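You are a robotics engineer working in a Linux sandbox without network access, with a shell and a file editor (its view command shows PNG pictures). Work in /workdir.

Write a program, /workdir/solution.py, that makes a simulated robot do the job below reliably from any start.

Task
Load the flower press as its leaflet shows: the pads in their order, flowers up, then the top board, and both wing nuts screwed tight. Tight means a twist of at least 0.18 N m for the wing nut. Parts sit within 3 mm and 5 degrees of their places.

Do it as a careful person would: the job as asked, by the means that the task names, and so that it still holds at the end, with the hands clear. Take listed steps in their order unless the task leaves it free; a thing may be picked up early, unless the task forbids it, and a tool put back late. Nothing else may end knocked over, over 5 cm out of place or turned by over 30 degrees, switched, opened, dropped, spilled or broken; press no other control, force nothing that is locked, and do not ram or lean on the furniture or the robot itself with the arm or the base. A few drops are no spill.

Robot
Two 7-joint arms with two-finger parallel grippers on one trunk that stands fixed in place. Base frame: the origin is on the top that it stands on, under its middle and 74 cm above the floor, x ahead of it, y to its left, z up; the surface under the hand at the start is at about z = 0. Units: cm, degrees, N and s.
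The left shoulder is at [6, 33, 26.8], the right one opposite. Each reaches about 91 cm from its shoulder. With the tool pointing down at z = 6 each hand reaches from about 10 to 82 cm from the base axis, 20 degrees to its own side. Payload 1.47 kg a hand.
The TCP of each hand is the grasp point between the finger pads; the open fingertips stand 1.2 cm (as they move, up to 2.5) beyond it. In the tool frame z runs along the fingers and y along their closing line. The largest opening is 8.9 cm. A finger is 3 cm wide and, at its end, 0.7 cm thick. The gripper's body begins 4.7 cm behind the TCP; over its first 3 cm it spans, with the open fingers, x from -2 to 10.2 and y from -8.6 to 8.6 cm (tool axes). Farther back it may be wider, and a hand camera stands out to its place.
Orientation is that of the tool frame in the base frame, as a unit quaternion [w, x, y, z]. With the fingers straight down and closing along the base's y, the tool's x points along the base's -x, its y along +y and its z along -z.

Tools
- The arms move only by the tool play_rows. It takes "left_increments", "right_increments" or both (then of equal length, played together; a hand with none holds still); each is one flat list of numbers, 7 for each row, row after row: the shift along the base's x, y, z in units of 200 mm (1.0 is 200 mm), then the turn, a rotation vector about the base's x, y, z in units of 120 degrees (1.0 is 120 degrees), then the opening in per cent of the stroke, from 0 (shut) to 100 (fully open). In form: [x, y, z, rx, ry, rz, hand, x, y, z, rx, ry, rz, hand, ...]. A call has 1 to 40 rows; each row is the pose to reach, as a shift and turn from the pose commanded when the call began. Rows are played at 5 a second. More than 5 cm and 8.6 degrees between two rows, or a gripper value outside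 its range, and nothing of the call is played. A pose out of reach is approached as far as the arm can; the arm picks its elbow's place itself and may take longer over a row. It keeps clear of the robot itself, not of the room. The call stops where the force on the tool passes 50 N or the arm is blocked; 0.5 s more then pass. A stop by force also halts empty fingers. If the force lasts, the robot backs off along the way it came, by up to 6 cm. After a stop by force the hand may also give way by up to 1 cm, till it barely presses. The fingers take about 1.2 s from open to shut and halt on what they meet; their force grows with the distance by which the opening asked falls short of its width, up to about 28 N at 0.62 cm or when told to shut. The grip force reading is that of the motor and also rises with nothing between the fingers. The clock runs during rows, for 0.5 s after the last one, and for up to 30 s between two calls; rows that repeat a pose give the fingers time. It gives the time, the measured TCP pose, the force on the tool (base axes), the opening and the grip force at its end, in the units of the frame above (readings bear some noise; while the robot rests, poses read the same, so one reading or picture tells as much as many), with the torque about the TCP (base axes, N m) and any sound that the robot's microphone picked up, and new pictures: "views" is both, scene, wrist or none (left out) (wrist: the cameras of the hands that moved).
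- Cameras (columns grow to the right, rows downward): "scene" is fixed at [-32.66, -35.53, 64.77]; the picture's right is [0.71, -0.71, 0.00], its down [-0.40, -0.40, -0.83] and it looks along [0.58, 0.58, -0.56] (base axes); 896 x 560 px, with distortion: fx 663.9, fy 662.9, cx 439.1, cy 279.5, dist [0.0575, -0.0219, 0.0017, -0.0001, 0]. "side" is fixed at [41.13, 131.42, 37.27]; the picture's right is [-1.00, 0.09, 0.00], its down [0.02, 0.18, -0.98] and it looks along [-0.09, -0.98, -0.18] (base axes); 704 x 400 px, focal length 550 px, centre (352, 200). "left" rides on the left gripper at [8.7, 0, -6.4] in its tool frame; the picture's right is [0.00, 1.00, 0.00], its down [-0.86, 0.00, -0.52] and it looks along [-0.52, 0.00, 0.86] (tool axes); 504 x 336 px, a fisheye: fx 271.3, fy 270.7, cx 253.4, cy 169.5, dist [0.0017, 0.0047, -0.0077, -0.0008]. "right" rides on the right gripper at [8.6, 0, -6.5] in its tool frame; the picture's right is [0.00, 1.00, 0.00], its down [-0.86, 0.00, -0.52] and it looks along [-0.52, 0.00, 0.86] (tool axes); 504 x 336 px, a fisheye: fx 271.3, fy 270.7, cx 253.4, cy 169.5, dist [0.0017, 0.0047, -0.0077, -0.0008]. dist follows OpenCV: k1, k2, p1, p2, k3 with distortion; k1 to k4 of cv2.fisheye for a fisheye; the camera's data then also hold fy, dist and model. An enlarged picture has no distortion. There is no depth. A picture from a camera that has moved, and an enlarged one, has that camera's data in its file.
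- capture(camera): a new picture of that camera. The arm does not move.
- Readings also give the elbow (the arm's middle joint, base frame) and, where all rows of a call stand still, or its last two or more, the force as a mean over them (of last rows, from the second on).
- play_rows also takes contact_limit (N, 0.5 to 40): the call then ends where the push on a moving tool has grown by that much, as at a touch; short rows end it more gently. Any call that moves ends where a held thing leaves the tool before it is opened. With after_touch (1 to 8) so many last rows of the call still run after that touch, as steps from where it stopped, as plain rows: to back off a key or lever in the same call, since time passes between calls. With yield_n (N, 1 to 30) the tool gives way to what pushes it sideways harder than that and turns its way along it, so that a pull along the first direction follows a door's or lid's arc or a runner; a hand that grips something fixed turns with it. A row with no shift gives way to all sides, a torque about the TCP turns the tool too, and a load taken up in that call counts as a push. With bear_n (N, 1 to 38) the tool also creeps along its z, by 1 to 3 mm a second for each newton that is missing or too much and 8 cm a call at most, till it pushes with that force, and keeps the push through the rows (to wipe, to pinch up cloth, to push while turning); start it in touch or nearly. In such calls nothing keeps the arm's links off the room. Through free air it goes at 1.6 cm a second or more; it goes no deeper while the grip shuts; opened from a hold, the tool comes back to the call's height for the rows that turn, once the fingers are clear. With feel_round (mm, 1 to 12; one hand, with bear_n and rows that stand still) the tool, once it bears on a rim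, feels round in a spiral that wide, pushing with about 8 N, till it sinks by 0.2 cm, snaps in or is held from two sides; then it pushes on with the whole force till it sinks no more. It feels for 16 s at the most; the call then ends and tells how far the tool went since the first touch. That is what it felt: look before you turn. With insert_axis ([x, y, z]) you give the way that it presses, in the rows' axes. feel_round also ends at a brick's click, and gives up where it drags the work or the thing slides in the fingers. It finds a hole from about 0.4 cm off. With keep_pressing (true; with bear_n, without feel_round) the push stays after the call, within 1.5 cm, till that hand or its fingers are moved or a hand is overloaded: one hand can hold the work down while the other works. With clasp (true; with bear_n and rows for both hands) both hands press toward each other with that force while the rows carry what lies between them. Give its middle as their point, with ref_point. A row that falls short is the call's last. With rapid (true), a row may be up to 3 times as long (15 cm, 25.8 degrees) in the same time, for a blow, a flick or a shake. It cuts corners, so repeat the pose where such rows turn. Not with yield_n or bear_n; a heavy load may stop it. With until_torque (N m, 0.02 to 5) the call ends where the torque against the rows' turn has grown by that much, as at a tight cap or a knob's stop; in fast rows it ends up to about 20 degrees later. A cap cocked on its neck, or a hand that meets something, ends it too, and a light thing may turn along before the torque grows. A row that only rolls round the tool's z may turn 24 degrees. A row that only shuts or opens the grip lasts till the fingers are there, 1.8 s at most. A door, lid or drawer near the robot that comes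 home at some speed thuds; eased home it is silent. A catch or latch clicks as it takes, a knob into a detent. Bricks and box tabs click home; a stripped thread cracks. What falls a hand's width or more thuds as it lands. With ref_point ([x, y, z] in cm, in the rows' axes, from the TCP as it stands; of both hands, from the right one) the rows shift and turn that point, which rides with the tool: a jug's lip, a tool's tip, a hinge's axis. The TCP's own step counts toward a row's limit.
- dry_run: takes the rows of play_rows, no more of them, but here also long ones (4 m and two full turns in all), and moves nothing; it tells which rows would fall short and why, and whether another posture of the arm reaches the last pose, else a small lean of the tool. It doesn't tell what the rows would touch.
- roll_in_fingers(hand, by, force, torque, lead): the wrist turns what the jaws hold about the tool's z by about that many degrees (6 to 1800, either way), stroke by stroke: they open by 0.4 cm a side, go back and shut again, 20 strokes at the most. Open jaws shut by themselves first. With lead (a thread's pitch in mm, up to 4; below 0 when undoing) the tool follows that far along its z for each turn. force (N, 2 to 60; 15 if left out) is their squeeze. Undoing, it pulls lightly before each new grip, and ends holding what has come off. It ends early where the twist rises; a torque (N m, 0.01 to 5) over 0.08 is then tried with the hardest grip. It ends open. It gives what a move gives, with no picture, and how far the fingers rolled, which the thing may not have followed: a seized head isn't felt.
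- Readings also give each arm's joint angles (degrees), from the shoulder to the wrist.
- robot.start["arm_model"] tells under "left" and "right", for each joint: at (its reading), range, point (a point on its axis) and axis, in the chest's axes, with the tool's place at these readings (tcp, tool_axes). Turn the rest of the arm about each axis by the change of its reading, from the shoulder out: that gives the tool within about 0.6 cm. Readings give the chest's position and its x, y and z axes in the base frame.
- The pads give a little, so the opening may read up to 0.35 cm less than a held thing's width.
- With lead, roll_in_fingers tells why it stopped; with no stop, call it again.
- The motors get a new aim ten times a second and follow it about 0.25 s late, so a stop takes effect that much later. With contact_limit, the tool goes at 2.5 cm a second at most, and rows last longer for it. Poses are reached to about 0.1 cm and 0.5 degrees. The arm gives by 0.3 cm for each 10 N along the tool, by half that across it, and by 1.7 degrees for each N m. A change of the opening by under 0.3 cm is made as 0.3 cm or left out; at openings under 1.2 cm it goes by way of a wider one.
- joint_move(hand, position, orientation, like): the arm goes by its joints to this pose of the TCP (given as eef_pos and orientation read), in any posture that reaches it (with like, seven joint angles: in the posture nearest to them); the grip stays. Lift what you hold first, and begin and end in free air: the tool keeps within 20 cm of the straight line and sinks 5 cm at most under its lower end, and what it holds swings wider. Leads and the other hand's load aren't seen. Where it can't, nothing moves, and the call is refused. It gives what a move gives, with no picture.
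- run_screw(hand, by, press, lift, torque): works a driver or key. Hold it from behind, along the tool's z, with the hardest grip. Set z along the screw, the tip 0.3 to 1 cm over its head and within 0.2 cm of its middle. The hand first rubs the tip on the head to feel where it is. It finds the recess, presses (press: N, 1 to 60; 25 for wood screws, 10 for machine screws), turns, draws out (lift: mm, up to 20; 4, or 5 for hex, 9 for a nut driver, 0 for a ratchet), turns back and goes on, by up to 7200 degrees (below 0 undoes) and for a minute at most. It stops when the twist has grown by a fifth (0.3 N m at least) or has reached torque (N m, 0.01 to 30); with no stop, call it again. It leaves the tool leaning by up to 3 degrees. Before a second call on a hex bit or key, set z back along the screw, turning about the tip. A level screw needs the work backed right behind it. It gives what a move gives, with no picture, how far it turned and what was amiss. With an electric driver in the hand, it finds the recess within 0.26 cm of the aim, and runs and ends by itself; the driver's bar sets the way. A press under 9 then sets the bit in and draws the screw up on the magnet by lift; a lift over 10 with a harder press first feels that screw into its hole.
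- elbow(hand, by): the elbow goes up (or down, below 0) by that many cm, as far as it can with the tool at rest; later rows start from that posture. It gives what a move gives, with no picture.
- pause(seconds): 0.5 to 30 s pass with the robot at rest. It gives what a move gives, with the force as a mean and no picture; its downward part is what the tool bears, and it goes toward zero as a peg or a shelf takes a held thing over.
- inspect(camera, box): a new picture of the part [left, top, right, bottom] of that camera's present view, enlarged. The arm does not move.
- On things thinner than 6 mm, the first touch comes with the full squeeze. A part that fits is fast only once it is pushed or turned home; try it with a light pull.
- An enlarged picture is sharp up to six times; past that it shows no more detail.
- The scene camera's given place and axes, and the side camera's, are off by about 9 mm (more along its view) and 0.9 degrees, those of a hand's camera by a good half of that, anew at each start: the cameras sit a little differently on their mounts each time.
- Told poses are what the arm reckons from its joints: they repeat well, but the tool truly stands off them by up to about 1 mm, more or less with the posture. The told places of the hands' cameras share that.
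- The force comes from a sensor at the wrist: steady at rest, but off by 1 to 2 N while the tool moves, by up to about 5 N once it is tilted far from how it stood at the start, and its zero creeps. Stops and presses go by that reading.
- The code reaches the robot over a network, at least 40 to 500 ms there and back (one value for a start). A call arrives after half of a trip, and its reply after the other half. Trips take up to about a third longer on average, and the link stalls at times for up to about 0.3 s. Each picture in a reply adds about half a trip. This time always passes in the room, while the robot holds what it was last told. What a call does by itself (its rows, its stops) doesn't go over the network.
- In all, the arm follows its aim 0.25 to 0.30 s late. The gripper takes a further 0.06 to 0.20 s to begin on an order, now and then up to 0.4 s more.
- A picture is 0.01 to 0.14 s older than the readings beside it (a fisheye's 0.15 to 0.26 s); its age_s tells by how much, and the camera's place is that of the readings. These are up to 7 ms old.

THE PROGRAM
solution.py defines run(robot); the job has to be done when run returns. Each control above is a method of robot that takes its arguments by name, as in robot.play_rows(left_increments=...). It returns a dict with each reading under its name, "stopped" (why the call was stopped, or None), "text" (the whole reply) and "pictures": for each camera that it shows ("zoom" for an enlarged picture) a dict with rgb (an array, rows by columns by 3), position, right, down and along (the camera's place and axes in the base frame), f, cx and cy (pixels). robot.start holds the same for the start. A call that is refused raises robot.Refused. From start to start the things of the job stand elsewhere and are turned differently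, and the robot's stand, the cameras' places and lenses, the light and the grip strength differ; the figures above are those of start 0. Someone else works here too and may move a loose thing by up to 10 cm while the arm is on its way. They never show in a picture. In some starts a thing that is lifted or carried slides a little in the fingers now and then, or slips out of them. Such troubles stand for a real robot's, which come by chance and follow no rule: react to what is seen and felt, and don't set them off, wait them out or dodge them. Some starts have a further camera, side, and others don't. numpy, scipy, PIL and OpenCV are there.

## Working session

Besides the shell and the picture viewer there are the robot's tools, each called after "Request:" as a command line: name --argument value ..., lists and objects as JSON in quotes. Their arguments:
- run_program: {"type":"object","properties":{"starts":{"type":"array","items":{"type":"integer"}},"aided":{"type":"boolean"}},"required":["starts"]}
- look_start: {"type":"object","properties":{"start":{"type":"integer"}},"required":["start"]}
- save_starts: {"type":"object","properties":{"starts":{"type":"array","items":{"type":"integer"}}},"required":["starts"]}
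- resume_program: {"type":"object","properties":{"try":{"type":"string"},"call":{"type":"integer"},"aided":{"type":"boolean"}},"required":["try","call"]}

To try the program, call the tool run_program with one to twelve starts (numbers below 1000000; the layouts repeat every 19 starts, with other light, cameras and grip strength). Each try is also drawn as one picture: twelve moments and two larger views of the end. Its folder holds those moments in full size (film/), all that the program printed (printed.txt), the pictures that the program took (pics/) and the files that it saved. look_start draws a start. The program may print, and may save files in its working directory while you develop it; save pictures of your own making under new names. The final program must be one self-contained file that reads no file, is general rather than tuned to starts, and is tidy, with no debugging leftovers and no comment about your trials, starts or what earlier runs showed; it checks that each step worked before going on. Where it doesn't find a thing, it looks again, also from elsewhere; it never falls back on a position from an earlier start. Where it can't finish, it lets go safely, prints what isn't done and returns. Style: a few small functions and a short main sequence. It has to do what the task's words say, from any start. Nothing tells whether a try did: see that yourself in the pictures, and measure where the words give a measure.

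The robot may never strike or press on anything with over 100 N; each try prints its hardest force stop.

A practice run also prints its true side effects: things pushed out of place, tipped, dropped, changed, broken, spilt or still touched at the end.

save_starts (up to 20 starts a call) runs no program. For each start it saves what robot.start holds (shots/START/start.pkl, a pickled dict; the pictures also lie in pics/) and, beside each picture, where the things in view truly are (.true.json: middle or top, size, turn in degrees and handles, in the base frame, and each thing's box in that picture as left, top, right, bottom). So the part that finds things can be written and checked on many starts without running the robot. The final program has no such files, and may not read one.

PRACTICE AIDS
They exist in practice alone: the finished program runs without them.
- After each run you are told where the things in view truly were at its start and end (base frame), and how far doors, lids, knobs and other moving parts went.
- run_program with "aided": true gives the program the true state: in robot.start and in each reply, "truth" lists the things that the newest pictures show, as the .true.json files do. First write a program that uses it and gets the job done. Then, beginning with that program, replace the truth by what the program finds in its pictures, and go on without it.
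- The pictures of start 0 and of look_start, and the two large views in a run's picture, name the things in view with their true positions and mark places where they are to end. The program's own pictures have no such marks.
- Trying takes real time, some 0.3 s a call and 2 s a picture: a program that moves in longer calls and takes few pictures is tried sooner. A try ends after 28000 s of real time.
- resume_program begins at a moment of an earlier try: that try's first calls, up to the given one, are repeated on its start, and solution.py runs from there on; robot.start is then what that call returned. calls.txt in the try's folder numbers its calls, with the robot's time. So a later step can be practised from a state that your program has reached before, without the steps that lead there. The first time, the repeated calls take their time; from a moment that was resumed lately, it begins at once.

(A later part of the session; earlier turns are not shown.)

```bash
cd /workdir/dev; cat p5_job.py
```

```text
# ---------------------------------------------------------------- the bench

TOUR = np.array([[26, 44, 0, 25], [24, 18, 0, 25], [24, -12, 0, 25], [28, 0, -90, 20], [27, 20, -160, 15]])
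WORKPLACE = np.array([30, 4])
Hold = namedtuple("Hold", "arm home height")


class Bench:
    """Keeps track of what lies where, and moves it about."""

    def __init__(self, robot):
        self.left = Arm(robot, "left", [60, 0, -110, 80, 0, 100, 0])
        self.right = Arm(robot, "right", [0, -5, 0, 80, 0, 95, 0])
        self.right.model["range"][1, 0] = -24  # keeps this elbow from swinging back toward the wall
        self.right_shoulder = np.r_[self.right.foot + [0, 8], robot.start["chest position"][2]]
        self.layers, self.press, self.slabs, self.nuts = [BASE], None, {}, []
        self.ground, self.known, self.calibrated = None, False, False
        self.held, self.dropped, self.missed = None, None, []
        self.random, self.surveys = np.random.default_rng(0), 0

    def parts(self, without=None):
        return [part for part in (self.press, *self.slabs.values(), *self.nuts) if part not in (None, without)]

    def bolt(self, end, z=BOLT_TIP):
        return self.press.pose @ shift(end * HOLE, 0, z)

    def far_edge(self):
        return FLOOR[self.ground > 0, 0].max()

    def column_distances(self, points):
        return norm(points[..., None, :2] - [self.left.foot, self.right.foot, (0, 0)], axis=-1)

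    def press_stands_level(self):
        return self.press.spread is FLAT and np.ptp(lookup(self.ground, self.press.points)) == 0

    def covers_press(self, slab):
        return self.press and lookup(height_chart([self.press]), slab.middle) > 0

    def obstacles(self, without=None):
        return widen(np.maximum(self.ground, height_chart(self.parts(without))), 0.2)

    def allows(self, arm, T, grasp, heights):
        """Whether the hand fits at this pose, clear of the parts, the leaflet and the robot's columns."""
        points = carry(T, hand_points(grasp))
        floor = np.maximum(lookup(heights, points) - 0.05, 1.4 * (points[:, 0] - self.far_edge() - 0.5))
        gaps = np.c_[points[:, 2] - floor, self.column_distances(points) - [8, 8, 6.5],
                     norm(points - self.right_shoulder, axis=1) - 10]
        return gaps.min() > 0 and T[2, 2] < -0.4 and abs(T[2, 1]) < 0.75 and arm.reaches(T)

    # ---- looking

    def look_at(self, point, zoom=False):
        """A view of the point from above, or from as near above it as the left hand gets."""
        arm, heights = self.left, self.obstacles()
        arm.rise()
        for lean, swing in product((0, 30, 55), (0, 45, -45, 90, -90, 135, -135, 180)):
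            T = pose(point) @ facing(heading(arm.aim[:, 0]) + swing, lean) @ shift(2 + lean / 12, 0, -12 - lean / 7)
            if self.allows(arm, T, SLAB_GRASPS[0], heights + 4):
                arm.travel(T)
                return arm.look(point if zoom else None)
        raise Setback("there is no place to look from")

    def survey(self):
        """Looks the whole bench over, from other places each time."""
        self.right.rest()
        self.left.rise()
        views = []
        for x, y, yaw, lean in TOUR + self.random.uniform(-1, 1, TOUR.shape) * [2, 4, 30, 5] * min(self.surveys, 1):
            if self.left.posture(shift(x, y, 26) @ facing(yaw, lean)) is not None:
                self.left.travel(shift(x, y, 26) @ facing(yaw, lean))
                views.append(self.left.look())
        self.surveys += 1
        if not self.calibrated:
            self.left.mount[:] = 0
            self.calibrated = calibrate(views, self.left.mount, find_ground(views)) > 0.6
            need(self.calibrated, "the views do not agree")
        self.ground = find_ground(views)
        self.slabs = find_slabs(views, {1.6, stack_height(self.layers)}, self.far_edge() + 3)
        for due in ORDER[len(self.layers) - 1:][:1]:
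            if self.dropped is not None and (due not in self.slabs or self.covers_press(self.slabs[due])):
                self.find_dropped(views, due)
        self.find_press(views, self.layers)
        self.find_nuts(views)
        self.known = True

    def find_dropped(self, views, name):
        """Looks from two sides for a slab near where the hand last let go."""
        spot = np.r_[self.dropped[:2, 3] + self.random.uniform(-3, 3, 2), 10]
        views += [self.look_at(spot + side * self.dropped[:3, 1] * [1, 1, 0]) for side in (-6, 6)]
        others = [part for part in (self.press, *self.slabs.values()) if part.name not in (name, *self.layers)]
        slab = find_tumbled(views, name, spot, np.maximum(self.ground, height_chart(others)), others)
        need(slab, f"the {name} is not in sight")
        self.slabs[name] = slab

    def appraise_press(self, views, layers, T):
        """How well the views show a press with these layers near this pose: (share, part)."""
        kind, loose = KINDS[layers[-1]], list(self.slabs.values())
        if kind.petal == kind.face and self.press and T[:, 0] @ self.press.pose[:, 0] < 0:
            T = T @ turn(z=180)
        press = Part("press", stack_shape(layers), T)
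        share = settle(press, views, self.ground, loose)
        face = press.pose @ shift(z=stack_height(layers))
        _, name, top = identify(views, face, loose)
        tallies = name == layers[-1] and (kind.petal == kind.face or norm(offset(top, face)) < 90)
        return share * (tallies and -0.25 < press.points[:, 2].min() < 2), press

    def find_press(self, views, layers):
        """Finds the press with these layers, where it was or under a slab like its topmost."""
        starts = [self.press.pose] if self.press else []
        if layers[-1] in self.slabs:
            starts.append(self.slabs[layers[-1]].pose @ shift(z=-stack_height(layers[:-1])))
        self.slabs = {name: slab for name, slab in self.slabs.items() if name not in layers}
        for share, press in (self.appraise_press(views, layers, T) for T in starts if T[2, 3] > -0.4):
            if share > 0.5:
                self.layers, self.press = layers, press
                return
        hidden = layers == self.layers and any(map(self.covers_press, self.slabs.values()))
        need(hidden, "the press is not to be seen as it should be")

    def check_press(self, *added):
        self.find_press([self.look_at(self.press.pose[:3, 3] + [0, 0, 5])], [*self.layers, *added])

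    def find_nuts(self, views):
        self.nuts = []
        beyond = FLOOR[..., 0] > self.far_edge() + 2
        levels = np.where(beyond | (widen(height_chart(self.parts()), 0.6) > 0), np.nan, 0.6)
        spots = list(find_nut_spots(views, self.parts(), levels)[:6])
        if self.layers == list(KINDS):
            top = height_chart([self.press])
            spots[:0] = [self.bolt(end)[:3, 3] for end in (-1, 1)]
            spots += list(find_nut_spots(views, self.parts(), np.where(top > 0, top, np.nan))[:2])
        for spot in spots:
            if len(self.nuts) < 2 and all(norm(spot - nut.middle) > 2 for nut in self.nuts):
                with suppress(Setback):
                    nut = find_nut(self.look_at(spot, zoom=True), spot, self.ground, self.parts())
                    self.nuts += [nut] if nut and all(norm(nut.middle - other.middle) > 1 for other in self.nuts) else []

    def look_again(self, part):
        """Measures the part anew from where the left hand is; it has to lie as it did."""
        before = part.points
        if part.shape is NUT:
            view = self.left.look(part.middle)
            share = locate(part, view, turned_about(part.pose), 0.8, self.parts(part))
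            rest_on(part, view, lookup(self.ground, part.points))
        else:
            share = settle(part, [self.left.look()], self.ground, self.parts(part))
        need(share > 0.45 and abs(part.points - before).max() < 1.2, f"the {part.name} is not where it was")

    # ---- moving

    def places(self, part, yaws=range(0, 360, 30)):
        """Level poses for the part, those with room about them and near the workplace first."""
        free = (height_chart(self.parts(part)) == 0) & (self.column_distances(FLOOR) > [22, 14, 14]).all(-1)
        room = cv2.distanceTransform(np.uint8(free), cv2.DIST_L2, 5) * CELL
        sizes = part.shape.edges[:, 0, :2].max(0) + [1, 1 if part is self.press else 2.4]
        patch = grid(*(np.linspace(-size, size, 9) for size in sizes), [0])
        options = []
        for x, y, yaw in product(range(24, 36, 2), range(-24, 16), yaws):
            points = carry(shift(x, y) @ turn(z=yaw), patch)
            under, clearance = lookup(self.ground, points), lookup(room, points).min()
            footing = under if part is self.press else under[2:-2, 2:-2]
            if footing.min() == under.max() and clearance > 0.6:
                effort = norm(WORKPLACE - [x, y]) / 8 + abs(wrap(yaw - heading(part.pose[:, 0]))) / 300
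                drawback = effort + abs(np.sin(np.radians(yaw))) + 5 * np.ptp(under)
                merit = min(clearance, 6) - drawback + self.random.uniform(0, 0.3)
                options.append((merit, shift(x, y, under.max()) @ turn(z=yaw)))
        return [T for _, T in ranked(options)]

    def turning_places(self, slab):
        """A few places where the hands get at a slab's end steeply enough to turn it over."""
        heights, ways = self.obstacles(slab), list(product((self.left, self.right), FLIP_GRASPS))
        fitting = (T for T in self.places(slab, range(0, 360, 15))
                   if sum(self.allows(arm, T @ grasp.pose, grasp, heights) for arm, grasp in ways) > 1)
        return list(islice(fitting, 6))

    def plan(self, part, grasps, goals, arms):
        """The first arm, grasp and goal that suit both where the part lies and the goal, or None."""
        heights = self.obstacles(part)
        for arm in arms:
            usable = [grasp for grasp in grasps if self.allows(arm, part.pose @ grasp.pose, grasp, heights)
                      and all(differ(part.pose @ grasp.pose, T) for T in self.missed)]
            for goal, grasp in product(goals, usable):
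                if self.allows(arm, shift(z=0.6) @ goal @ grasp.pose, grasp, heights):
                    return arm, grasp, goal
        return None

    def approach(self, arm, part, grasp):
        """Brings the hand to just short of the grasp, with a last look on the way."""
        (self.right if arm is self.left else self.left).rest()
        arm.rise()
        arm.grip(grasp.opening)
        arm.travel(raised(part.pose @ grasp.pose @ shift(z=-3), max(HIGH, part.points[:, 2].max() + 6)))
        if arm is self.left:
            self.look_again(part)
        need(arm.feel(part.pose @ grasp.pose @ shift(z=-3)), f"the hand met something over the {part.name}")

    def pick(self, arm, part, grasp, upending=False):
        """Takes the part and lifts it so high that it clears everything else."""
        self.missed.append(part.pose @ grasp.pose)
        self.approach(arm, part, grasp)
        T = part.pose @ grasp.pose
        need(arm.feel(T), f"the hand met something over the {part.name}")
        need(arm.close_on(grasp.width), f"the fingers missed the {part.name}")
        self.missed.pop()
        below = [other for other in self.parts(part) if not (part is self.press and self.bolt_under(other))]
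        top = max([MAT_HEIGHT, *(other.points[:, 2].max() for other in below)])
        hanging = norm(part.points - T[:3, 3], axis=1).max() if upending else T[2, 3] - part.points[:, 2].min()
        self.held = Hold(arm, T, max(top + 1.3 + hanging, T[2, 3] + 1.5))
        arm.rise(self.held.height)
        need(arm.holds(grasp.width), f"the {part.name} slipped from the fingers")

    def put(self, T):
        """Carries what is held over everything else and sets it down, with the tool at about this pose."""
        arm, _, height = self.held
        arm.rise(height)
        arm.travel(raised(shift(z=1.5) @ T, height))
        arm.feel(shift(z=-1) @ T)
        self.release(arm)

    def release(self, arm, by=1.8):
        if self.held:
            self.dropped, self.held = self.held.arm.tool, None
        arm.grip(arm.gap + by)
        arm.rise(np.clip(arm.aim[2, 3] + 3, HIGH, HIGH + 4))

    def relocate(self, part, grasps, goals):
        """Carries the part to the first goal that a hand can take it to; failing that, frees it for the next go."""
        plan, self.known = self.plan(part, grasps, goals, (self.left, self.right)), False
        if plan is None:
            self.missed.clear()
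            return self.drag(part)
        arm, grasp, goal = plan
        self.pick(arm, part, grasp, upending=abs(tilt(goal) - tilt(part.pose)) > 20)
        self.missed.append(self.held.home)
        if arm.aim[0, 3] < WORKPLACE[0] - 4:
            arm.move(shift(WORKPLACE[0] - arm.aim[0, 3]) @ arm.aim)
        self.put(goal @ grasp.pose)
        part.pose = goal

    def drag(self, part):
        """Draws a part that the fingers do not fit around toward the open, by a light press on its top."""
        bounds = (FLOOR[..., 0] > self.far_edge() + 1) | (FLOOR[..., 1] > FLOOR[self.ground > 0, 1].max())
        heights = np.where(bounds | (self.column_distances(FLOOR) < 8).any(-1), HIGH, self.obstacles(part))
        crowd, options = widen(heights, 2), []
        for x, y in np.r_[circle(4), circle(8)]:
            path = part.points + np.linspace(0.2, 1, 9)[:, None, None] * [x, y, 0]
            blocked, crowded = (lookup(chart, path) > path[..., 2] + 0.3 for chart in (heights, crowd))
            remote = norm(part.middle[:2] + [x, y] - WORKPLACE)
            options.append((-10 * blocked.mean() - crowded[-1].mean() - remote / 100, shift(x, y) @ part.pose))
        top = shift(*part.middle[:2], lookup(height_chart([part]), part.middle))
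        touches = [Grasp(inv(part.pose) @ top @ facing(yaw, lean) @ shift(z=-finger_reach(0)), 0, 0)
                   for lean, yaw in product((0, 25), range(0, 360, 45))]
        plan = self.plan(part, touches, [goal for _, goal in ranked(options)[:6]], (self.left, self.right))
        need(plan, f"no hand gets at the {part.name}")
        arm, touch, goal = plan
        self.approach(arm, part, touch)
        need(not arm.feel(shift(z=-1) @ part.pose @ touch.pose), f"the fingers missed the {part.name}")
        arm.glide(offset(part.pose, goal), apart(part.pose, goal) / 0.4, bear_n=3, insert_axis=[0, 0, -1])
        arm.aim = arm.tool
        self.release(arm)

    def set_aside(self, part, grasps):
        """Puts a part that is awkward to take in the open, as upright as the hand can turn it."""
        T = turn(z=-heading(part.pose[:, 0])) @ pose(axes=part.pose[:3, :3])
        axes = [np.cross(T[:3, 2], [0, 0, 1]) + [1e-9, 0, 0]] if tilt(T) < 160 else [T[:3, 1], -T[:3, 1]]
        places = [place for yaw in (90, 270, 0, 180, 45, 135, 225, 315) for place in self.places(part, [yaw])[:3]]
        left_overs = (0, 12, 24, 33, 90, 180) if part.shape is NUT else (0, 55, 70, 180)
        if part.shape is not NUT and tilt(T) > 90:
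            places[:0] = self.turning_places(part)
        goals = [place @ grounded(part.shape, turn(*axis / norm(axis) * max(0, tilt(T) - left_over)) @ T, 0)
                 for left_over, place, axis in product(left_overs, places, axes)]
        self.relocate(part, sorted(grasps, key=lambda grasp: (part.pose @ grasp.pose)[2, 2].round(1)), goals)

    def bolt_under(self, nut):
        """The end of the press (-1 or 1) whose bolt the nut sits on, else 0."""
        x, y, z = (inv(self.press.pose) @ nut.pose)[:3, 3]
        return int(np.sign(x)) if norm([abs(x) - HOLE, y]) < 0.8 and 5.5 < z < 8.4 and tilt(nut.pose) < 20 else 0

    def let_go(self):
        """Puts back what is still held, opens both hands and lifts them."""
        self.known = False
        if self.held and self.held.arm.gap > self.held.arm.opening + WING / 2:
            arm, home, _ = self.held
            try:
                self.put(home)
            except Setback:
                with suppress(Setback):
                    arm.feel(shift(z=home[2, 3] - arm.aim[2, 3]) @ arm.aim)
        for arm in (self.left, self.right):
            with suppress(Setback):
                self.release(arm, by=3)


# ---------------------------------------------------------------- the steps; each tells whether it is done

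TIGHT, SEATED, NUT_DROP, TRIES = 0.3, 0.08, 0.75, 12
NUT_PROBES = [shift(0.14 * x, 0.14 * y) for x, y in
              ((0, 0), (1, 0), (-1, 0), (0, 1), (0, -1), (2, 0), (-2, 0), (1, 1), (-1, -1), (1, -1), (-1, 1))]
SLAB_PROBES = [shift(0.15 * x, 0.15 * y) @ turn(z=yaw) for x, y, yaw in
               ((0, 0, 0), (0, 1, 0), (0, -1, 0), (0, 0, 1), (0, 0, -1), (1, 0, 0), (-1, 0, 0))]


def set_out_base(bench):
    """Brings the base to a level place where the left hand can work over it."""
    press = bench.press
    in_reach = press.pose[0, 3] > 22 and norm(press.points[:, :2] - bench.left.foot, axis=1).min() > 22
    if in_reach and bench.press_stands_level():
        press.pose = press.pose @ turn(z=180 * (press.pose[0, 0] < 0))
        return True
    bench.relocate(press, BOLT_GRASPS, bench.places(press)[:80])
    return False


def lower_onto(arm, seats, drop, step):
    """Lowers the tool to each pose in turn, till what it holds sinks in instead of catching on a bolt's tip."""
    for T in seats:
        arm.move(shift(z=drop + 0.5) @ T)
        arm.feel(shift(z=-0.4) @ T, step)
        if arm.tool[2, 3] < T[2, 3] + min(drop / 2, 0.6):
            return True
    return False


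def thread_slab(bench, slab, grip):
    """Measures the held slab beside the press and lowers it over the bolts; tells whether it went down."""
    arm, press, height = bench.left, bench.press, stack_height(bench.layers)
    arm.rise((press.pose @ shift(z=BOLT_TIP + 1.3) @ grip)[2, 3])
    sides = [press.pose @ shift(0, y, BOLT_TIP + 1.3) @ grip for y in (-8.5, 8.5)]
    arm.travel(min(sides, key=lambda T: apart(T, arm.tool) + 100 * (arm.posture(T) is None)))
    view = arm.look()
    slab.pose, slab.spread = arm.tool @ inv(grip), HELD
    need(arm.holds(WIDTH) and refit(slab, [view]) > 0.5, f"the {slab.name} is not in the fingers as it was")
    need(refit(press, [view], [slab]) > 0.45, "the press is not where it was")
    grip[:] = inv(slab.pose) @ arm.tool
    slab.pose = press.pose @ shift(z=height)
    arm.move(press.pose @ shift(z=BOLT_TIP + 1.3) @ grip)
    return lower_onto(arm, [slab.pose @ probe @ grip for probe in SLAB_PROBES], BOLT_TIP - height, 0.4)


def load(bench, name):
    if name not in bench.layers:
        need(name in bench.slabs, f"the {name} is not in sight")
        slab, seat = bench.slabs[name], bench.press.pose @ shift(z=stack_height(bench.layers))
        plan = bench.plan(slab, SLAB_GRASPS, [seat], [bench.left])
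        if plan is None:
            bench.set_aside(slab, SLAB_GRASPS + FACE_DOWN_GRASPS + EDGE_GRASPS)
            return False
        arm, grasp, _ = plan
        bench.pick(arm, slab, grasp)
        grip = grasp.pose.copy()
        need(any(thread_slab(bench, slab, grip) for _ in range(2)), f"the {name} does not go over the bolts")
        bench.release(arm)
        del bench.slabs[name]
        bench.check_press(name)
    return True


def thread_nut(bench, nut, grasp, seat):
    """Measures the held nut over its bolt and lowers it, probing about where it catches on the tip."""
    arm, bolt = bench.left, Part("bolt", BOLT, shift(z=NUT_DROP) @ seat, FLAT)
    arm.travel(shift(z=2) @ bolt.pose @ grasp.pose)
    view = arm.look(bolt.pose[:3, 3] + [0, 0, 1])
    nut.pose = arm.tool @ inv(grasp.pose)
    level = nut.points[:, 2].min()
    need(locate(nut, view, turned_about(nut.pose), 0.8) > 0.5, "the wing nut is not in the fingers as it was")
    need(locate(bolt, view, [bolt.pose], 1, [nut]) > 0.5, "the bolt is not where it was")
    rest_on(nut, view, [level], 0.25)
    grip, nut.pose = inv(nut.pose) @ arm.tool, shift(*bolt.pose[:2, 3] - seat[:2, 3]) @ seat
    return lower_onto(arm, [nut.pose @ probe @ grip for probe in NUT_PROBES], NUT_DROP, 0.2)


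def grip_nut(bench, end, height):
    """Closes the left hand on the nut of this bolt, with the fingertips this far above the top board."""
    arm, tip = bench.left, bench.bolt(end)[:3, 3]
    arm.rise()
    arm.grip(CLEAR_OF_WINGS)
    arm.travel(pose(tip + [0, 0, 9]) @ facing(90))
    nut = find_nut(arm.look(tip), tip, bench.ground, [bench.press])
    need(nut and bench.bolt_under(nut) == end, "no wing nut sits on the bolt")
    level = bench.bolt(end, stack_height(KINDS))[2, 3] + height + finger_reach(BOSS)
    T = shift(*nut.pose[:2, 3], level) @ facing((heading(nut.pose[:, 0]) + 90) % 180 - 90)
    arm.travel(shift(z=4) @ T)
    need(arm.feel(T), "the hand met something over the wing nut")
    need(arm.close_on(BOSS), "the fingers missed the wing nut")
    return T[:3, 3]


def stroke(arm, station, torque, pace, sink):
    """Turns the gripped nut on, by half a turn at most; tells whether the twist reached the torque."""
    swing = heading(arm.aim[:, 0]) + 90
    if swing < 10:
        arm.grip(CLEAR_OF_WINGS)
        arm.glide(np.r_[station - arm.aim[:3, 3], 0, 0, 180], 8)
        arm.grip(0)
        swing = heading(arm.aim[:, 0]) + 90
    need(arm.holds(BOSS), "the fingers lost the wing nut")
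    arm.glide(np.array([0, 0, -sink * swing / 180, 0, 0, -swing]), swing / pace,
              until_torque=max(0.03, float(torque - arm.moment[2])))
    return bool(arm.stopped)


def start_nut(bench, end):
    """Puts a wing nut on this bolt and turns it till a light pull shows that the thread holds."""
    arm = bench.left
    if end not in map(bench.bolt_under, bench.nuts):
        loose = [nut for nut in bench.nuts if not bench.bolt_under(nut)]
        need(loose, "a wing nut is not in sight")
        nut = min(loose, key=lambda nut: tilt(nut.pose))
        seats = [pose(bench.bolt(end, BOLT_TIP - NUT_DROP)[:3, 3]) @ turn(z=yaw) for yaw in (90, -90)]
        plan = bench.plan(nut, NUT_GRASPS[:2], seats, [arm])
        if plan is None:
            bench.set_aside(nut, NUT_GRASPS + TURNING_GRASPS)
            return False
        _, grasp, seat = plan
        bench.pick(arm, nut, grasp)
        need(thread_nut(bench, nut, grasp, seat), "the wing nut does not go over the bolt")
        bench.release(arm)
    station = grip_nut(bench, end, 0.7)
    any(stroke(arm, station, SEATED, 22.5, 0.15) for _ in range(8))
    arm.move(shift(z=0.6) @ arm.aim)
    pull = -arm.force[2]
    arm.move(shift(z=-0.5) @ arm.aim)
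    bench.release(arm, by=3)
    pull += arm.force[2]
    bench.check_press()
    return pull > 0.6


def fence_at(T, end):
    """Where the right hand straddles this end of a press in the pose T."""
    return T @ shift(end * HOLE, 0, stack_height(KINDS)) @ facing(90 - 90 * end, -15)


def workable(bench, T, end):
    """Whether, with the press in the pose T, the left hand gets at this end and the right hand at the other."""
    hands = (bench.left, T @ shift(end * HOLE, 0, 9.2) @ facing(-heading(T[:, 0]))), (bench.right, fence_at(T, -end))
    return abs(T[1, 0]) < 0.35 and all(bench.allows(*hand, NUT_GRASPS[0], bench.ground) for hand in hands)


def tighten(bench, end):
    """Turns this nut tight while the right hand keeps the press from turning along."""
    left, right, press = bench.left, bench.right, bench.press
    if not (bench.press_stands_level() and workable(bench, press.pose, end)):
        places = [T for T in bench.places(press, (0, 180))
                  if all(workable(bench, T @ turn(z=slack), either) for slack, either in product((-8, 8), (-1, 1)))]
        bench.relocate(press, PRESS_GRASPS, places[:20])
        return False
    station, fence = grip_nut(bench, end, 0.3), fence_at(press.pose, -end)
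    right.grip(8)
    right.travel(shift(z=8) @ fence)
    need(right.feel(fence), "the right hand met something over the press")
    right.grip(WIDTH + 0.5)
    resists = partial(stroke, left, station, TIGHT, 4.5, 0.06)
    tight = any(resists() and resists() for _ in range(20))
    bench.release(left, by=3)
    bench.release(right)
    right.rest()
    bench.check_press()
    return tight


def attempt(bench, step):
    """Repeats a step till it is done, and looks the bench over after each setback."""
    for _ in range(TRIES):
        try:
            if not bench.known:
                bench.survey()
            if step(bench):
                return True
        except Setback as trouble:
            print("Setback:", trouble)
            bench.let_go()
    return False


def run(robot):
    bench = Bench(robot)
    steps = [("set out the base", set_out_base),
             *((f"load the {name}", partial(load, name=name)) for name in ORDER),
             ("start the first wing nut", partial(start_nut, end=-1)),
             ("start the second wing nut", partial(start_nut, end=1)),
             ("tighten the first wing nut", partial(tighten, end=-1)),
             ("tighten the second wing nut", partial(tighten, end=1))]
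    while steps and attempt(bench, steps[0][1]):
        steps.pop(0)
    bench.let_go()
    print("Not done: " + ", ".join(label for label, _ in steps) if steps else "The press is loaded and tight.")
```

```bash
cd /workdir/dev; cat p1_geo.py p4_arm.py
```

```text
"""Loads a flower press: four pads in the leaflet's order, the top board, then both wing nuts.

The left hand does the work. The right hand fetches what lies too near the left arm, and holds the
press while a nut is tightened. Units are cm, degrees and N; poses are 4 x 4 matrices.
"""
from collections import namedtuple
from contextlib import suppress
from functools import partial
from itertools import islice, product
from operator import itemgetter

import cv2
import numpy as np
from numpy.linalg import inv, norm
from scipy.ndimage import median_filter
from scipy.spatial.transform import Rotation

LENGTH, WIDTH, HOLE, BOLT_TIP, MAT_HEIGHT = 18.0, 5.6, 7.4, 8.0, 0.8
WHITE, WOOD = (222, 220, 214), (192, 156, 96)
Kind = namedtuple("Kind", "thickness body face petal")
KINDS = {
    "press base": Kind(1.6, WOOD, WOOD, WOOD),
    "buttercup pad": Kind(0.9, (213, 195, 48), WHITE, (216, 191, 35)),
    "cornflower pad": Kind(0.9, (77, 117, 192), WHITE, (72, 105, 200)),
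    "dog rose pad": Kind(0.9, (211, 116, 162), WHITE, (219, 143, 172)),
    "plain pad": Kind(0.9, WHITE, WHITE, WHITE),
    "top board": Kind(1.2, WOOD, WOOD, (178, 42, 34)),
}
BASE, *ORDER = KINDS
LOOSE, LYING, FLAT, HELD = np.array([[2, 2, 1, 10, 10, 10], [2, 2, 0.5, 2, 2, 10],
                                     [2, 2, 0.003, 0.02, 0.02, 10], [2, 0.5, 1, 1.5, 10, 1.5]])


class Setback(Exception):
    """A step did not work out."""


def need(condition, trouble):
    if not condition:
        raise Setback(trouble)


# ---------------------------------------------------------------- geometry

def pose(position=(0, 0, 0), axes=np.eye(3)):
    T = np.eye(4)
    T[:3, :3], T[:3, 3] = axes, position
    return T


def shift(x=0, y=0, z=0):
    return pose((x, y, z))


def turn(x=0, y=0, z=0):
    return pose(axes=Rotation.from_rotvec([x, y, z], degrees=True).as_matrix())


def facing(yaw, lean=0):
    """The tool pointing down, with its camera toward the yaw and raised by the lean."""
    return turn(z=yaw) @ turn(x=180) @ turn(y=lean)


def raised(T, z):
    return shift(z=max(0, z - T[2, 3])) @ T


def twist(T):
    return np.r_[T[:3, 3], Rotation.from_matrix(T[:3, :3]).as_rotvec(degrees=True)]


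def carry(T, points):
    return np.asarray(points) @ T[:3, :3].T + T[:3, 3]


def apart(A, B):
    return norm(A[:3, 3] - B[:3, 3])


def offset(A, B):
    """The shift and the turn that lead from pose A to pose B, in the base's axes."""
    return np.r_[B[:3, 3] - A[:3, 3], twist(B @ inv(A))[3:]]


def differ(A, B):
    return apart(A, B) > 1.2 or norm(offset(A, B)[3:]) > 4


def heading(vector):
    return np.degrees(np.arctan2(vector[1], vector[0]))


def tilt(T):
    return np.degrees(np.arccos(np.clip(T[2, 2], -1, 1)))


def wrap(angle):
    return (angle + 180) % 360 - 180


def grid(*axes):
    return np.stack(np.meshgrid(*axes, indexing="ij"), -1).astype(float)


def rectangle(length, width):
    return np.array([[1, 1], [-1, 1], [-1, -1], [1, -1]]) * [length / 2, width / 2]


def circle(radius, x=0, corners=24):
    angles = np.linspace(0, 2 * np.pi, corners, endpoint=False)
    return np.c_[x + radius * np.cos(angles), radius * np.sin(angles)]


class Shape:
    """Convex solids, with sample points on their edges and on the lines drawn on them."""

    def __init__(self, spacing):
        self.spacing, self.solids, self.edges = spacing, [], np.zeros((0, 5, 3))

    def edge(self, a, b, face, other, sharp=True, T=np.eye(4)):
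        count = max(1, round(norm(b - a) / self.spacing))
        points = carry(T, a + np.outer((np.arange(count) + 0.5) / count, b - a))
        vectors = np.array([(b - a) / norm(b - a), face, other]) @ T[:3, :3].T
        self.edges = np.r_[self.edges, [[point, *vectors, [sharp] * 3] for point in points]]

    def marking(self, outline, z, up=1):
        corners = np.c_[outline, np.full(len(outline), z)]
        for a, b in zip(corners, np.roll(corners, -1, 0)):
            self.edge(a, b, (0, 0, up), (0, 0, up))
        return self

    def prism(self, outline, low, high, T=np.eye(4), rims=True):
        up = np.array([0, 0, 1.0])
        corners = np.c_[outline, np.zeros(len(outline))]
        sides = np.cross(np.roll(corners, -1, 0) - corners, up)
        sides /= norm(sides, axis=1, keepdims=True)
        for a, b, side, last in zip(corners, np.roll(corners, -1, 0), sides, np.roll(sides, 1, 0)):
            self.edge(a + low * up, a + high * up, side, last, side @ last < 0.1, T)
            for z, face in ((low, -up), (high, up)) if rims else ():
                self.edge(a + z * up, b + z * up, side, face, True, T)
        normals = np.r_[sides, [up, -up]]
        self.solids.append(np.c_[normals, np.r_[-(sides * corners).sum(1), -high, low]] @ inv(T))
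        return self

    def entry(self, eye, points):
        """At what share of the way from the eye to each point the shape begins, else 1; in the shape's frame."""
        first = np.ones(len(points))
        for planes in self.solids:
            rate = (points - eye) @ planes[:, :3].T
            at = -(planes[:, :3] @ eye + planes[:, 3] + 0.02) / np.where(rate == 0, 1e-9, rate)
            enter, leave = np.where(rate < 0, at, 0).max(1), np.where(rate >= 0, at, 1).min(1)
            first = np.minimum(first, np.where(enter < leave, enter, 1))
        return first

    def outline(self, T, eye):
        """The points and directions of the edges that show from the eye, in the shape's frame."""
        eye = carry(inv(T), eye)
        points, directions, face, other, sharp = self.edges.transpose(1, 0, 2)
        slants = ((eye - points) * [face, other]).sum(2) / norm(eye - points, axis=1)
        shown = np.where(sharp[:, 0], slants.max(0) > 0.25, slants.prod(0) < 0)
        shown[shown] = self.entry(eye, points[shown]) == 1
        return points[shown], directions[shown]


def stack_height(layers):
    return sum(KINDS[name].thickness for name in layers)


def stack_shape(layers):
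    """Slabs on top of each other. Origin in the middle of the underside, x toward the flowers' heads."""
    top = stack_height(layers)
    shape = Shape(0.6).prism(rectangle(LENGTH, WIDTH), 0, top)
    if KINDS[layers[-1]].body != KINDS[layers[-1]].face:
        shape.marking(rectangle(12.0, 5.0), top)
    for x in (-HOLE, HOLE):
        if layers[0] == BASE:
            shape.prism(circle(0.4, x), top, BOLT_TIP - 0.3, rims=False).marking(circle(0.3, x, 12), BOLT_TIP)
        else:
            shape.marking(circle(0.5, x, 12), top).marking(circle(0.5, x, 12), 0, -1)
    return shape


def nut_shape():
    """Origin in the middle of the underside, x along the wings."""
    shape = Shape(0.2).prism(circle(0.88), 0, 1.08).marking(circle(0.44), 1.08).marking(circle(0.44), 0, -1)
    wing = np.array([[0.73, 0.29], [1.36, 0.64], [1.9, 1.48], [1.75, 2.07], [1.51, 2.16], [1.12, 2.11], [0.68, 1.08]])
    for side in (0, 180):
        shape.prism(wing, -0.175, 0.175, turn(z=side) @ turn(x=90))
    return shape


def finger_reach(gap):
    """How far the fingertips stand beyond the TCP."""
    return np.sqrt(30.25 - (gap / 2 - 0.87) ** 2) - 2.99


def finger_shape(gap):
    shape = Shape(9)
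    for side in (-1, 1):
        for thickness, end in ((1.0, finger_reach(gap) + 0.1), (2.6, finger_reach(gap) - 2.4)):
            shape.prism(rectangle(3.3, thickness) + [0, side * (gap + thickness - 0.1) / 2], -6, end, rims=False)
    return shape


def grounded(shape, T, z):
    """The pose T, raised or lowered till the shape's lowest point is at z."""
    return shift(z=z - carry(T, shape.edges[:, 0])[:, 2].min()) @ T


class Part:
    """A shape at a pose; the spread says how far a fit may take it from there."""

    def __init__(self, name, shape, T, spread=LOOSE):
        self.name, self.shape, self.pose, self.spread = name, shape, T, spread

    @property
    def points(self):
        return carry(self.pose, self.shape.edges[:, 0])

    @property
    def middle(self):
        return self.points.mean(0)

    def entry(self, eye, points):
        return self.shape.entry(carry(inv(self.pose), eye), carry(inv(self.pose), points))



# ---------------------------------------------------------------- the arms

OPEN, HIGH, TOUCH = 8.88, 14, 6
ROW_UNITS = np.array([20, 20, 20, 120, 120, 120, OPEN / 100])


class Arm:
    """One arm, its gripper and its camera. The aim is the pose last commanded, the tool the pose measured."""

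    def __init__(self, robot, side, resting):
        self.robot, self.side, self.resting = robot, side, np.array(resting, float)
        self.model = {key: np.array(value) for key, value in robot.start["arm_model"][side].items()}
        self.foot = self.model["point"][0, :2]
        self.read(robot.start)
        self.aim, self.opening, self.mount = self.tool, OPEN, np.zeros(6)
        self.camera = View(robot.start["pictures"][side], self.tool, self.gap, self.mount)

    def read(self, reply):
        position, orientation, self.force, self.moment, self.gap, self.joints = (
            np.array(reply[f"{self.side}_{key}"])
            for key in ("eef_pos", "orientation", "wrist_force", "moment", "finger_gap", "joint angles"))
        self.tool = pose(position, Rotation.from_quat(np.roll(orientation, -1)).as_matrix())
        self.stopped = reply["stopped"] or ""

    def call(self, name, **arguments):
        try:
            return getattr(self.robot, name)(**arguments)
        except self.robot.Refused as refusal:
            raise Setback(f"{name} was refused: {refusal}") from None

    def forward(self, joints):
        """The tool's pose at these joint angles, and how each joint moves it."""
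        T, axes, points = pose(self.robot.start["chest position"]), [], []
        for axis, point, angle in zip(self.model["axis"], self.model["point"], joints - self.model["at"]):
            axes.append(T[:3, :3] @ axis)
            points.append(carry(T, point))
            T = T @ pose(point) @ turn(*axis * angle) @ pose(-point)
        T = T @ pose(self.model["tcp"], self.model["tool_axes"].T)
        return T, np.c_[np.radians(np.cross(axes, T[:3, 3] - points)), axes].T

    def posture(self, T):
        """Joint angles that reach the pose with the elbow up, or None."""
        sense, bearing = np.sign(self.model["axis"][0, 2]), heading(T[:2, 3] - self.foot)
        joints = np.array([sense * bearing, 0, 0, 125, 0, 55, sense * wrap(bearing - 90 - heading(T[:, 1]))])
        weights = np.array([1, 1, 1, 0.2, 0.2, 0.2])
        for _ in range(30):
            now, rates = self.forward(joints)
            error, rates = offset(now, T) * weights, rates * weights[:, None] * [1, 1, 0, 1, 1, 1, 1]
            if norm(error) < 0.05:
                joints[6] = wrap(joints[6])
                low, high = self.model["range"].T
                return joints if ((joints > low + 9) & (joints < high - 9)).all() else None
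            step = np.linalg.solve(rates.T @ rates + 2e-4 * np.eye(7), rates.T @ error)
            joints = joints + step * min(1, 25 / abs(step).max())
        return None

    def reaches(self, T):
        """Whether the arm can come straight down to the pose; with a nearly straight wrist it would lurch."""
        low, high = self.posture(T), self.posture(raised(T, HIGH))
        return low is not None and high is not None and min(abs(low[5]), high[5] * np.sign(low[5])) > 16

    def travel(self, T, joints=None):
        """Goes through free air by the joints; in pieces where the tool would swing wide or sag, or finds no way."""
        joints = self.posture(T) if joints is None else joints
        need(joints is not None, "a pose is out of reach")
        swung, straight = self.forward((self.joints + joints) / 2)[0], (self.tool[:3, 3] + T[:3, 3]) / 2
        halfway, stray = pose(straight, swung[:3, :3]), swung[:3, 3] - straight
        divisible = apart(self.tool, T) > 12 and self.posture(halfway) is not None
        if (divisible and (norm(stray) > 4 or stray[2] < -0.7)) or not self.swing(T, joints):
            need(divisible, f"the {self.side} arm finds no way")
            self.travel(halfway)
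            self.travel(T, joints)

    def swing(self, T, joints):
        """One move by the joints; tells whether the robot took it on."""
        orientation = np.roll(Rotation.from_matrix(T[:3, :3]).as_quat(), 1)
        if norm(offset(self.aim, T)) > 0.01:
            try:
                self.read(self.call("joint_move", hand=self.side, position=T[:3, 3].tolist(),
                                    orientation=orientation.tolist(), like=joints.tolist()))
            except Setback:
                return False
            self.aim = self.tool if self.stopped else T
            need(not self.stopped and apart(self.tool, T) < 1, f"the {self.side} arm fell short: {self.stopped}")
        return True

    def glide(self, way, count, **limits):
        """Shifts and turns the tool evenly over so many rows, or till one of the limits stops it."""
        count = int(np.clip(np.ceil(count), 1, 40))
        rows = np.c_[np.outer(np.arange(1, count + 1) / count, way), np.full(count, self.opening)] / ROW_UNITS
        self.read(self.call("play_rows", **{f"{self.side}_increments": rows.ravel().tolist()}, **limits))
        if "row's line" in self.stopped:
            way = way * (offset(self.aim, self.tool) @ way) / (way @ way)
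        elif self.stopped:
            way = offset(self.aim, self.tool)
        self.aim = pose(self.aim[:3, 3] + way[:3], turn(*way[3:])[:3, :3] @ self.aim[:3, :3])
        need(not self.stopped or "asked" in self.stopped, self.stopped)

    def move(self, T):
        way = offset(self.aim, T)
        self.glide(way, max(norm(way[:3]) / 2.5, norm(way[3:]) / 6))

    def feel(self, T, step=0.5):
        """Moves slowly toward the pose and stops at a touch; tells whether it got there freely."""
        way, force = offset(self.aim, T), self.force
        self.glide(way, max(norm(way[:3]) / step, norm(way[3:]) / 6), contact_limit=TOUCH)
        return apart(self.tool, T) < 0.4 and norm(self.force - force) < TOUCH / 2

    def rise(self, z=HIGH):
        if self.aim[2, 3] < z - 0.1:
            self.move(raised(self.aim, z))

    def grip(self, opening):
        self.opening = min(opening, OPEN)
        self.glide(np.zeros(6), 1)

    def close_on(self, width):
        self.grip(width - 1 if width > 3 else 0)
        return self.holds(width)

    def holds(self, width):
        return abs(self.gap - width) < min(0.4, 0.6 * width)

    def rest(self):
        self.rise()
        self.travel(self.forward(self.resting)[0], self.resting)

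    def look(self, point=None):
        """A picture of the hand's camera; given a point, an enlarged one of what is around it."""
        self.read(self.call("pause", seconds=0.5))
        if point is None:
            picture = self.call("capture", camera=self.side)["pictures"][self.side]
        else:
            self.camera.tool = self.tool
            centre, half = self.camera.project(point), 3.4 * self.camera.lens["f"] / norm(point - self.camera.eye)
            box = np.clip([centre - half, centre + half], 0, self.camera.image.shape[1::-1])
            picture = self.call("inspect", camera=self.side, box=box.astype(int).ravel().tolist())["pictures"]["zoom"]
        return View(picture, self.tool, self.gap, self.mount)


# ---------------------------------------------------------------- ways to take hold

Grasp = namedtuple("Grasp", "pose width opening")
BOSS, WING, WING_TIPS, CLEAR_OF_WINGS = 1.8, 0.36, 3.9, 4.8


def grasp_at(point, yaw, lean, width, depth, slack=1.4):
    """Fingers that close across the yaw and reach this deep past a point of the part."""
    return Grasp(pose(point) @ facing(yaw, lean) @ shift(z=depth - finger_reach(width)), width, max(width, BOSS) + slack)


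def hand_points(grasp):
    """Points of the hand that could meet something as it comes down and closes."""
    across, side = np.linspace(-1.5, 1.5, 5), np.array([-0.5, 0.5])
    tips = [grid(across, side * (gap + thickness), [finger_reach(gap)])
            for gap, thickness in product((grasp.width, grasp.opening), (0.3, 1.4))]
    knuckles = grid(across, side * (grasp.opening + 4.4), [finger_reach(grasp.opening) - 2.4])
    body = grid([-2, -1, 0, 1, 2], np.linspace(-8.6, 8.6, 19), [-4.7])
    camera = grid(np.linspace(2.2, 10.2, 9), [-2.4, -1.2, 0, 1.2, 2.4], [-4.7])
    wrist = [np.c_[circle(5.3), np.full(24, z)] for z in (-13, -21, -29)]
    return np.concatenate([points.reshape(-1, 3) for points in (*tips, knuckles, body, camera, *wrist)])


SLAB_GRASPS = [grasp_at((x, 0, 0.6), yaw, lean, WIDTH, depth - abs(lean) / 50, slack)
               for slack, places in ((1.4, (0, 2, -2, 4, -4)), (0.6, (0, 2, -2, 4, -4)), (1.4, (6.5, -6.5)))
               for lean, depth, x, yaw in product((0, 20, -20), (0.48, 0.2), places, (0, 180))]
FLIP_GRASPS = [grasp_at((x, 0, z), yaw, lean, WIDTH, 0)
               for lean, z in ((64, 1.4), (56, 1.3), (46, 1.15)) for x, yaw in ((-7, 0), (7, 180))]
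FACE_DOWN_GRASPS = [grasp._replace(pose=shift(z=0.9) @ turn(x=180) @ grasp.pose) for grasp in FLIP_GRASPS + SLAB_GRASPS]
EDGE_GRASPS = [grasp._replace(pose=shift(z=0.5) @ turn(x=side) @ turn(z=yaw) @ grasp.pose)
               for grasp in (grasp_at((0, 0, WIDTH / 2), 0, lean, 0.95, 1.5) for lean in (0, 20, -20, 40, -40, 55))
               for side, yaw in product((90, -90), (0, 180))]
BOLT_GRASPS = [grasp_at((x, 0, 5.5), yaw, lean, 0.8, 2.5, slack=2.5)
               for lean in (0, 15, -15, 30, -30) for x in (-HOLE, HOLE) for yaw in (90, -90)]
PRESS_GRASPS = [grasp_at((x, 0, 5.3), yaw, 0, WIDTH + 0.15, 2.1, slack=2.2) for x in (0, 2, -2) for yaw in (0, 180)]
NUT_GRASPS = [grasp_at((0, 0, z), yaw, lean, width, depth) for lean in (0, 15, -15, 30, -30)
              for z, width, depth in ((0.6, BOSS, 0.4 - abs(lean) / 70), (1.7, WING, 0.25 - abs(lean) / 50))
              for yaw in (0, 180)]
TURNING_GRASPS = [grasp_at((0, 0, z), yaw + way, lean, width, depth)
                  for z, yaw, width in ((0.6, 0, BOSS), (1.55, 90, WING_TIPS)) for depth in (0.5, 0.3, 0.1)
                  for lean in range(-180, 180, 10) for way in (0, 180)]
```

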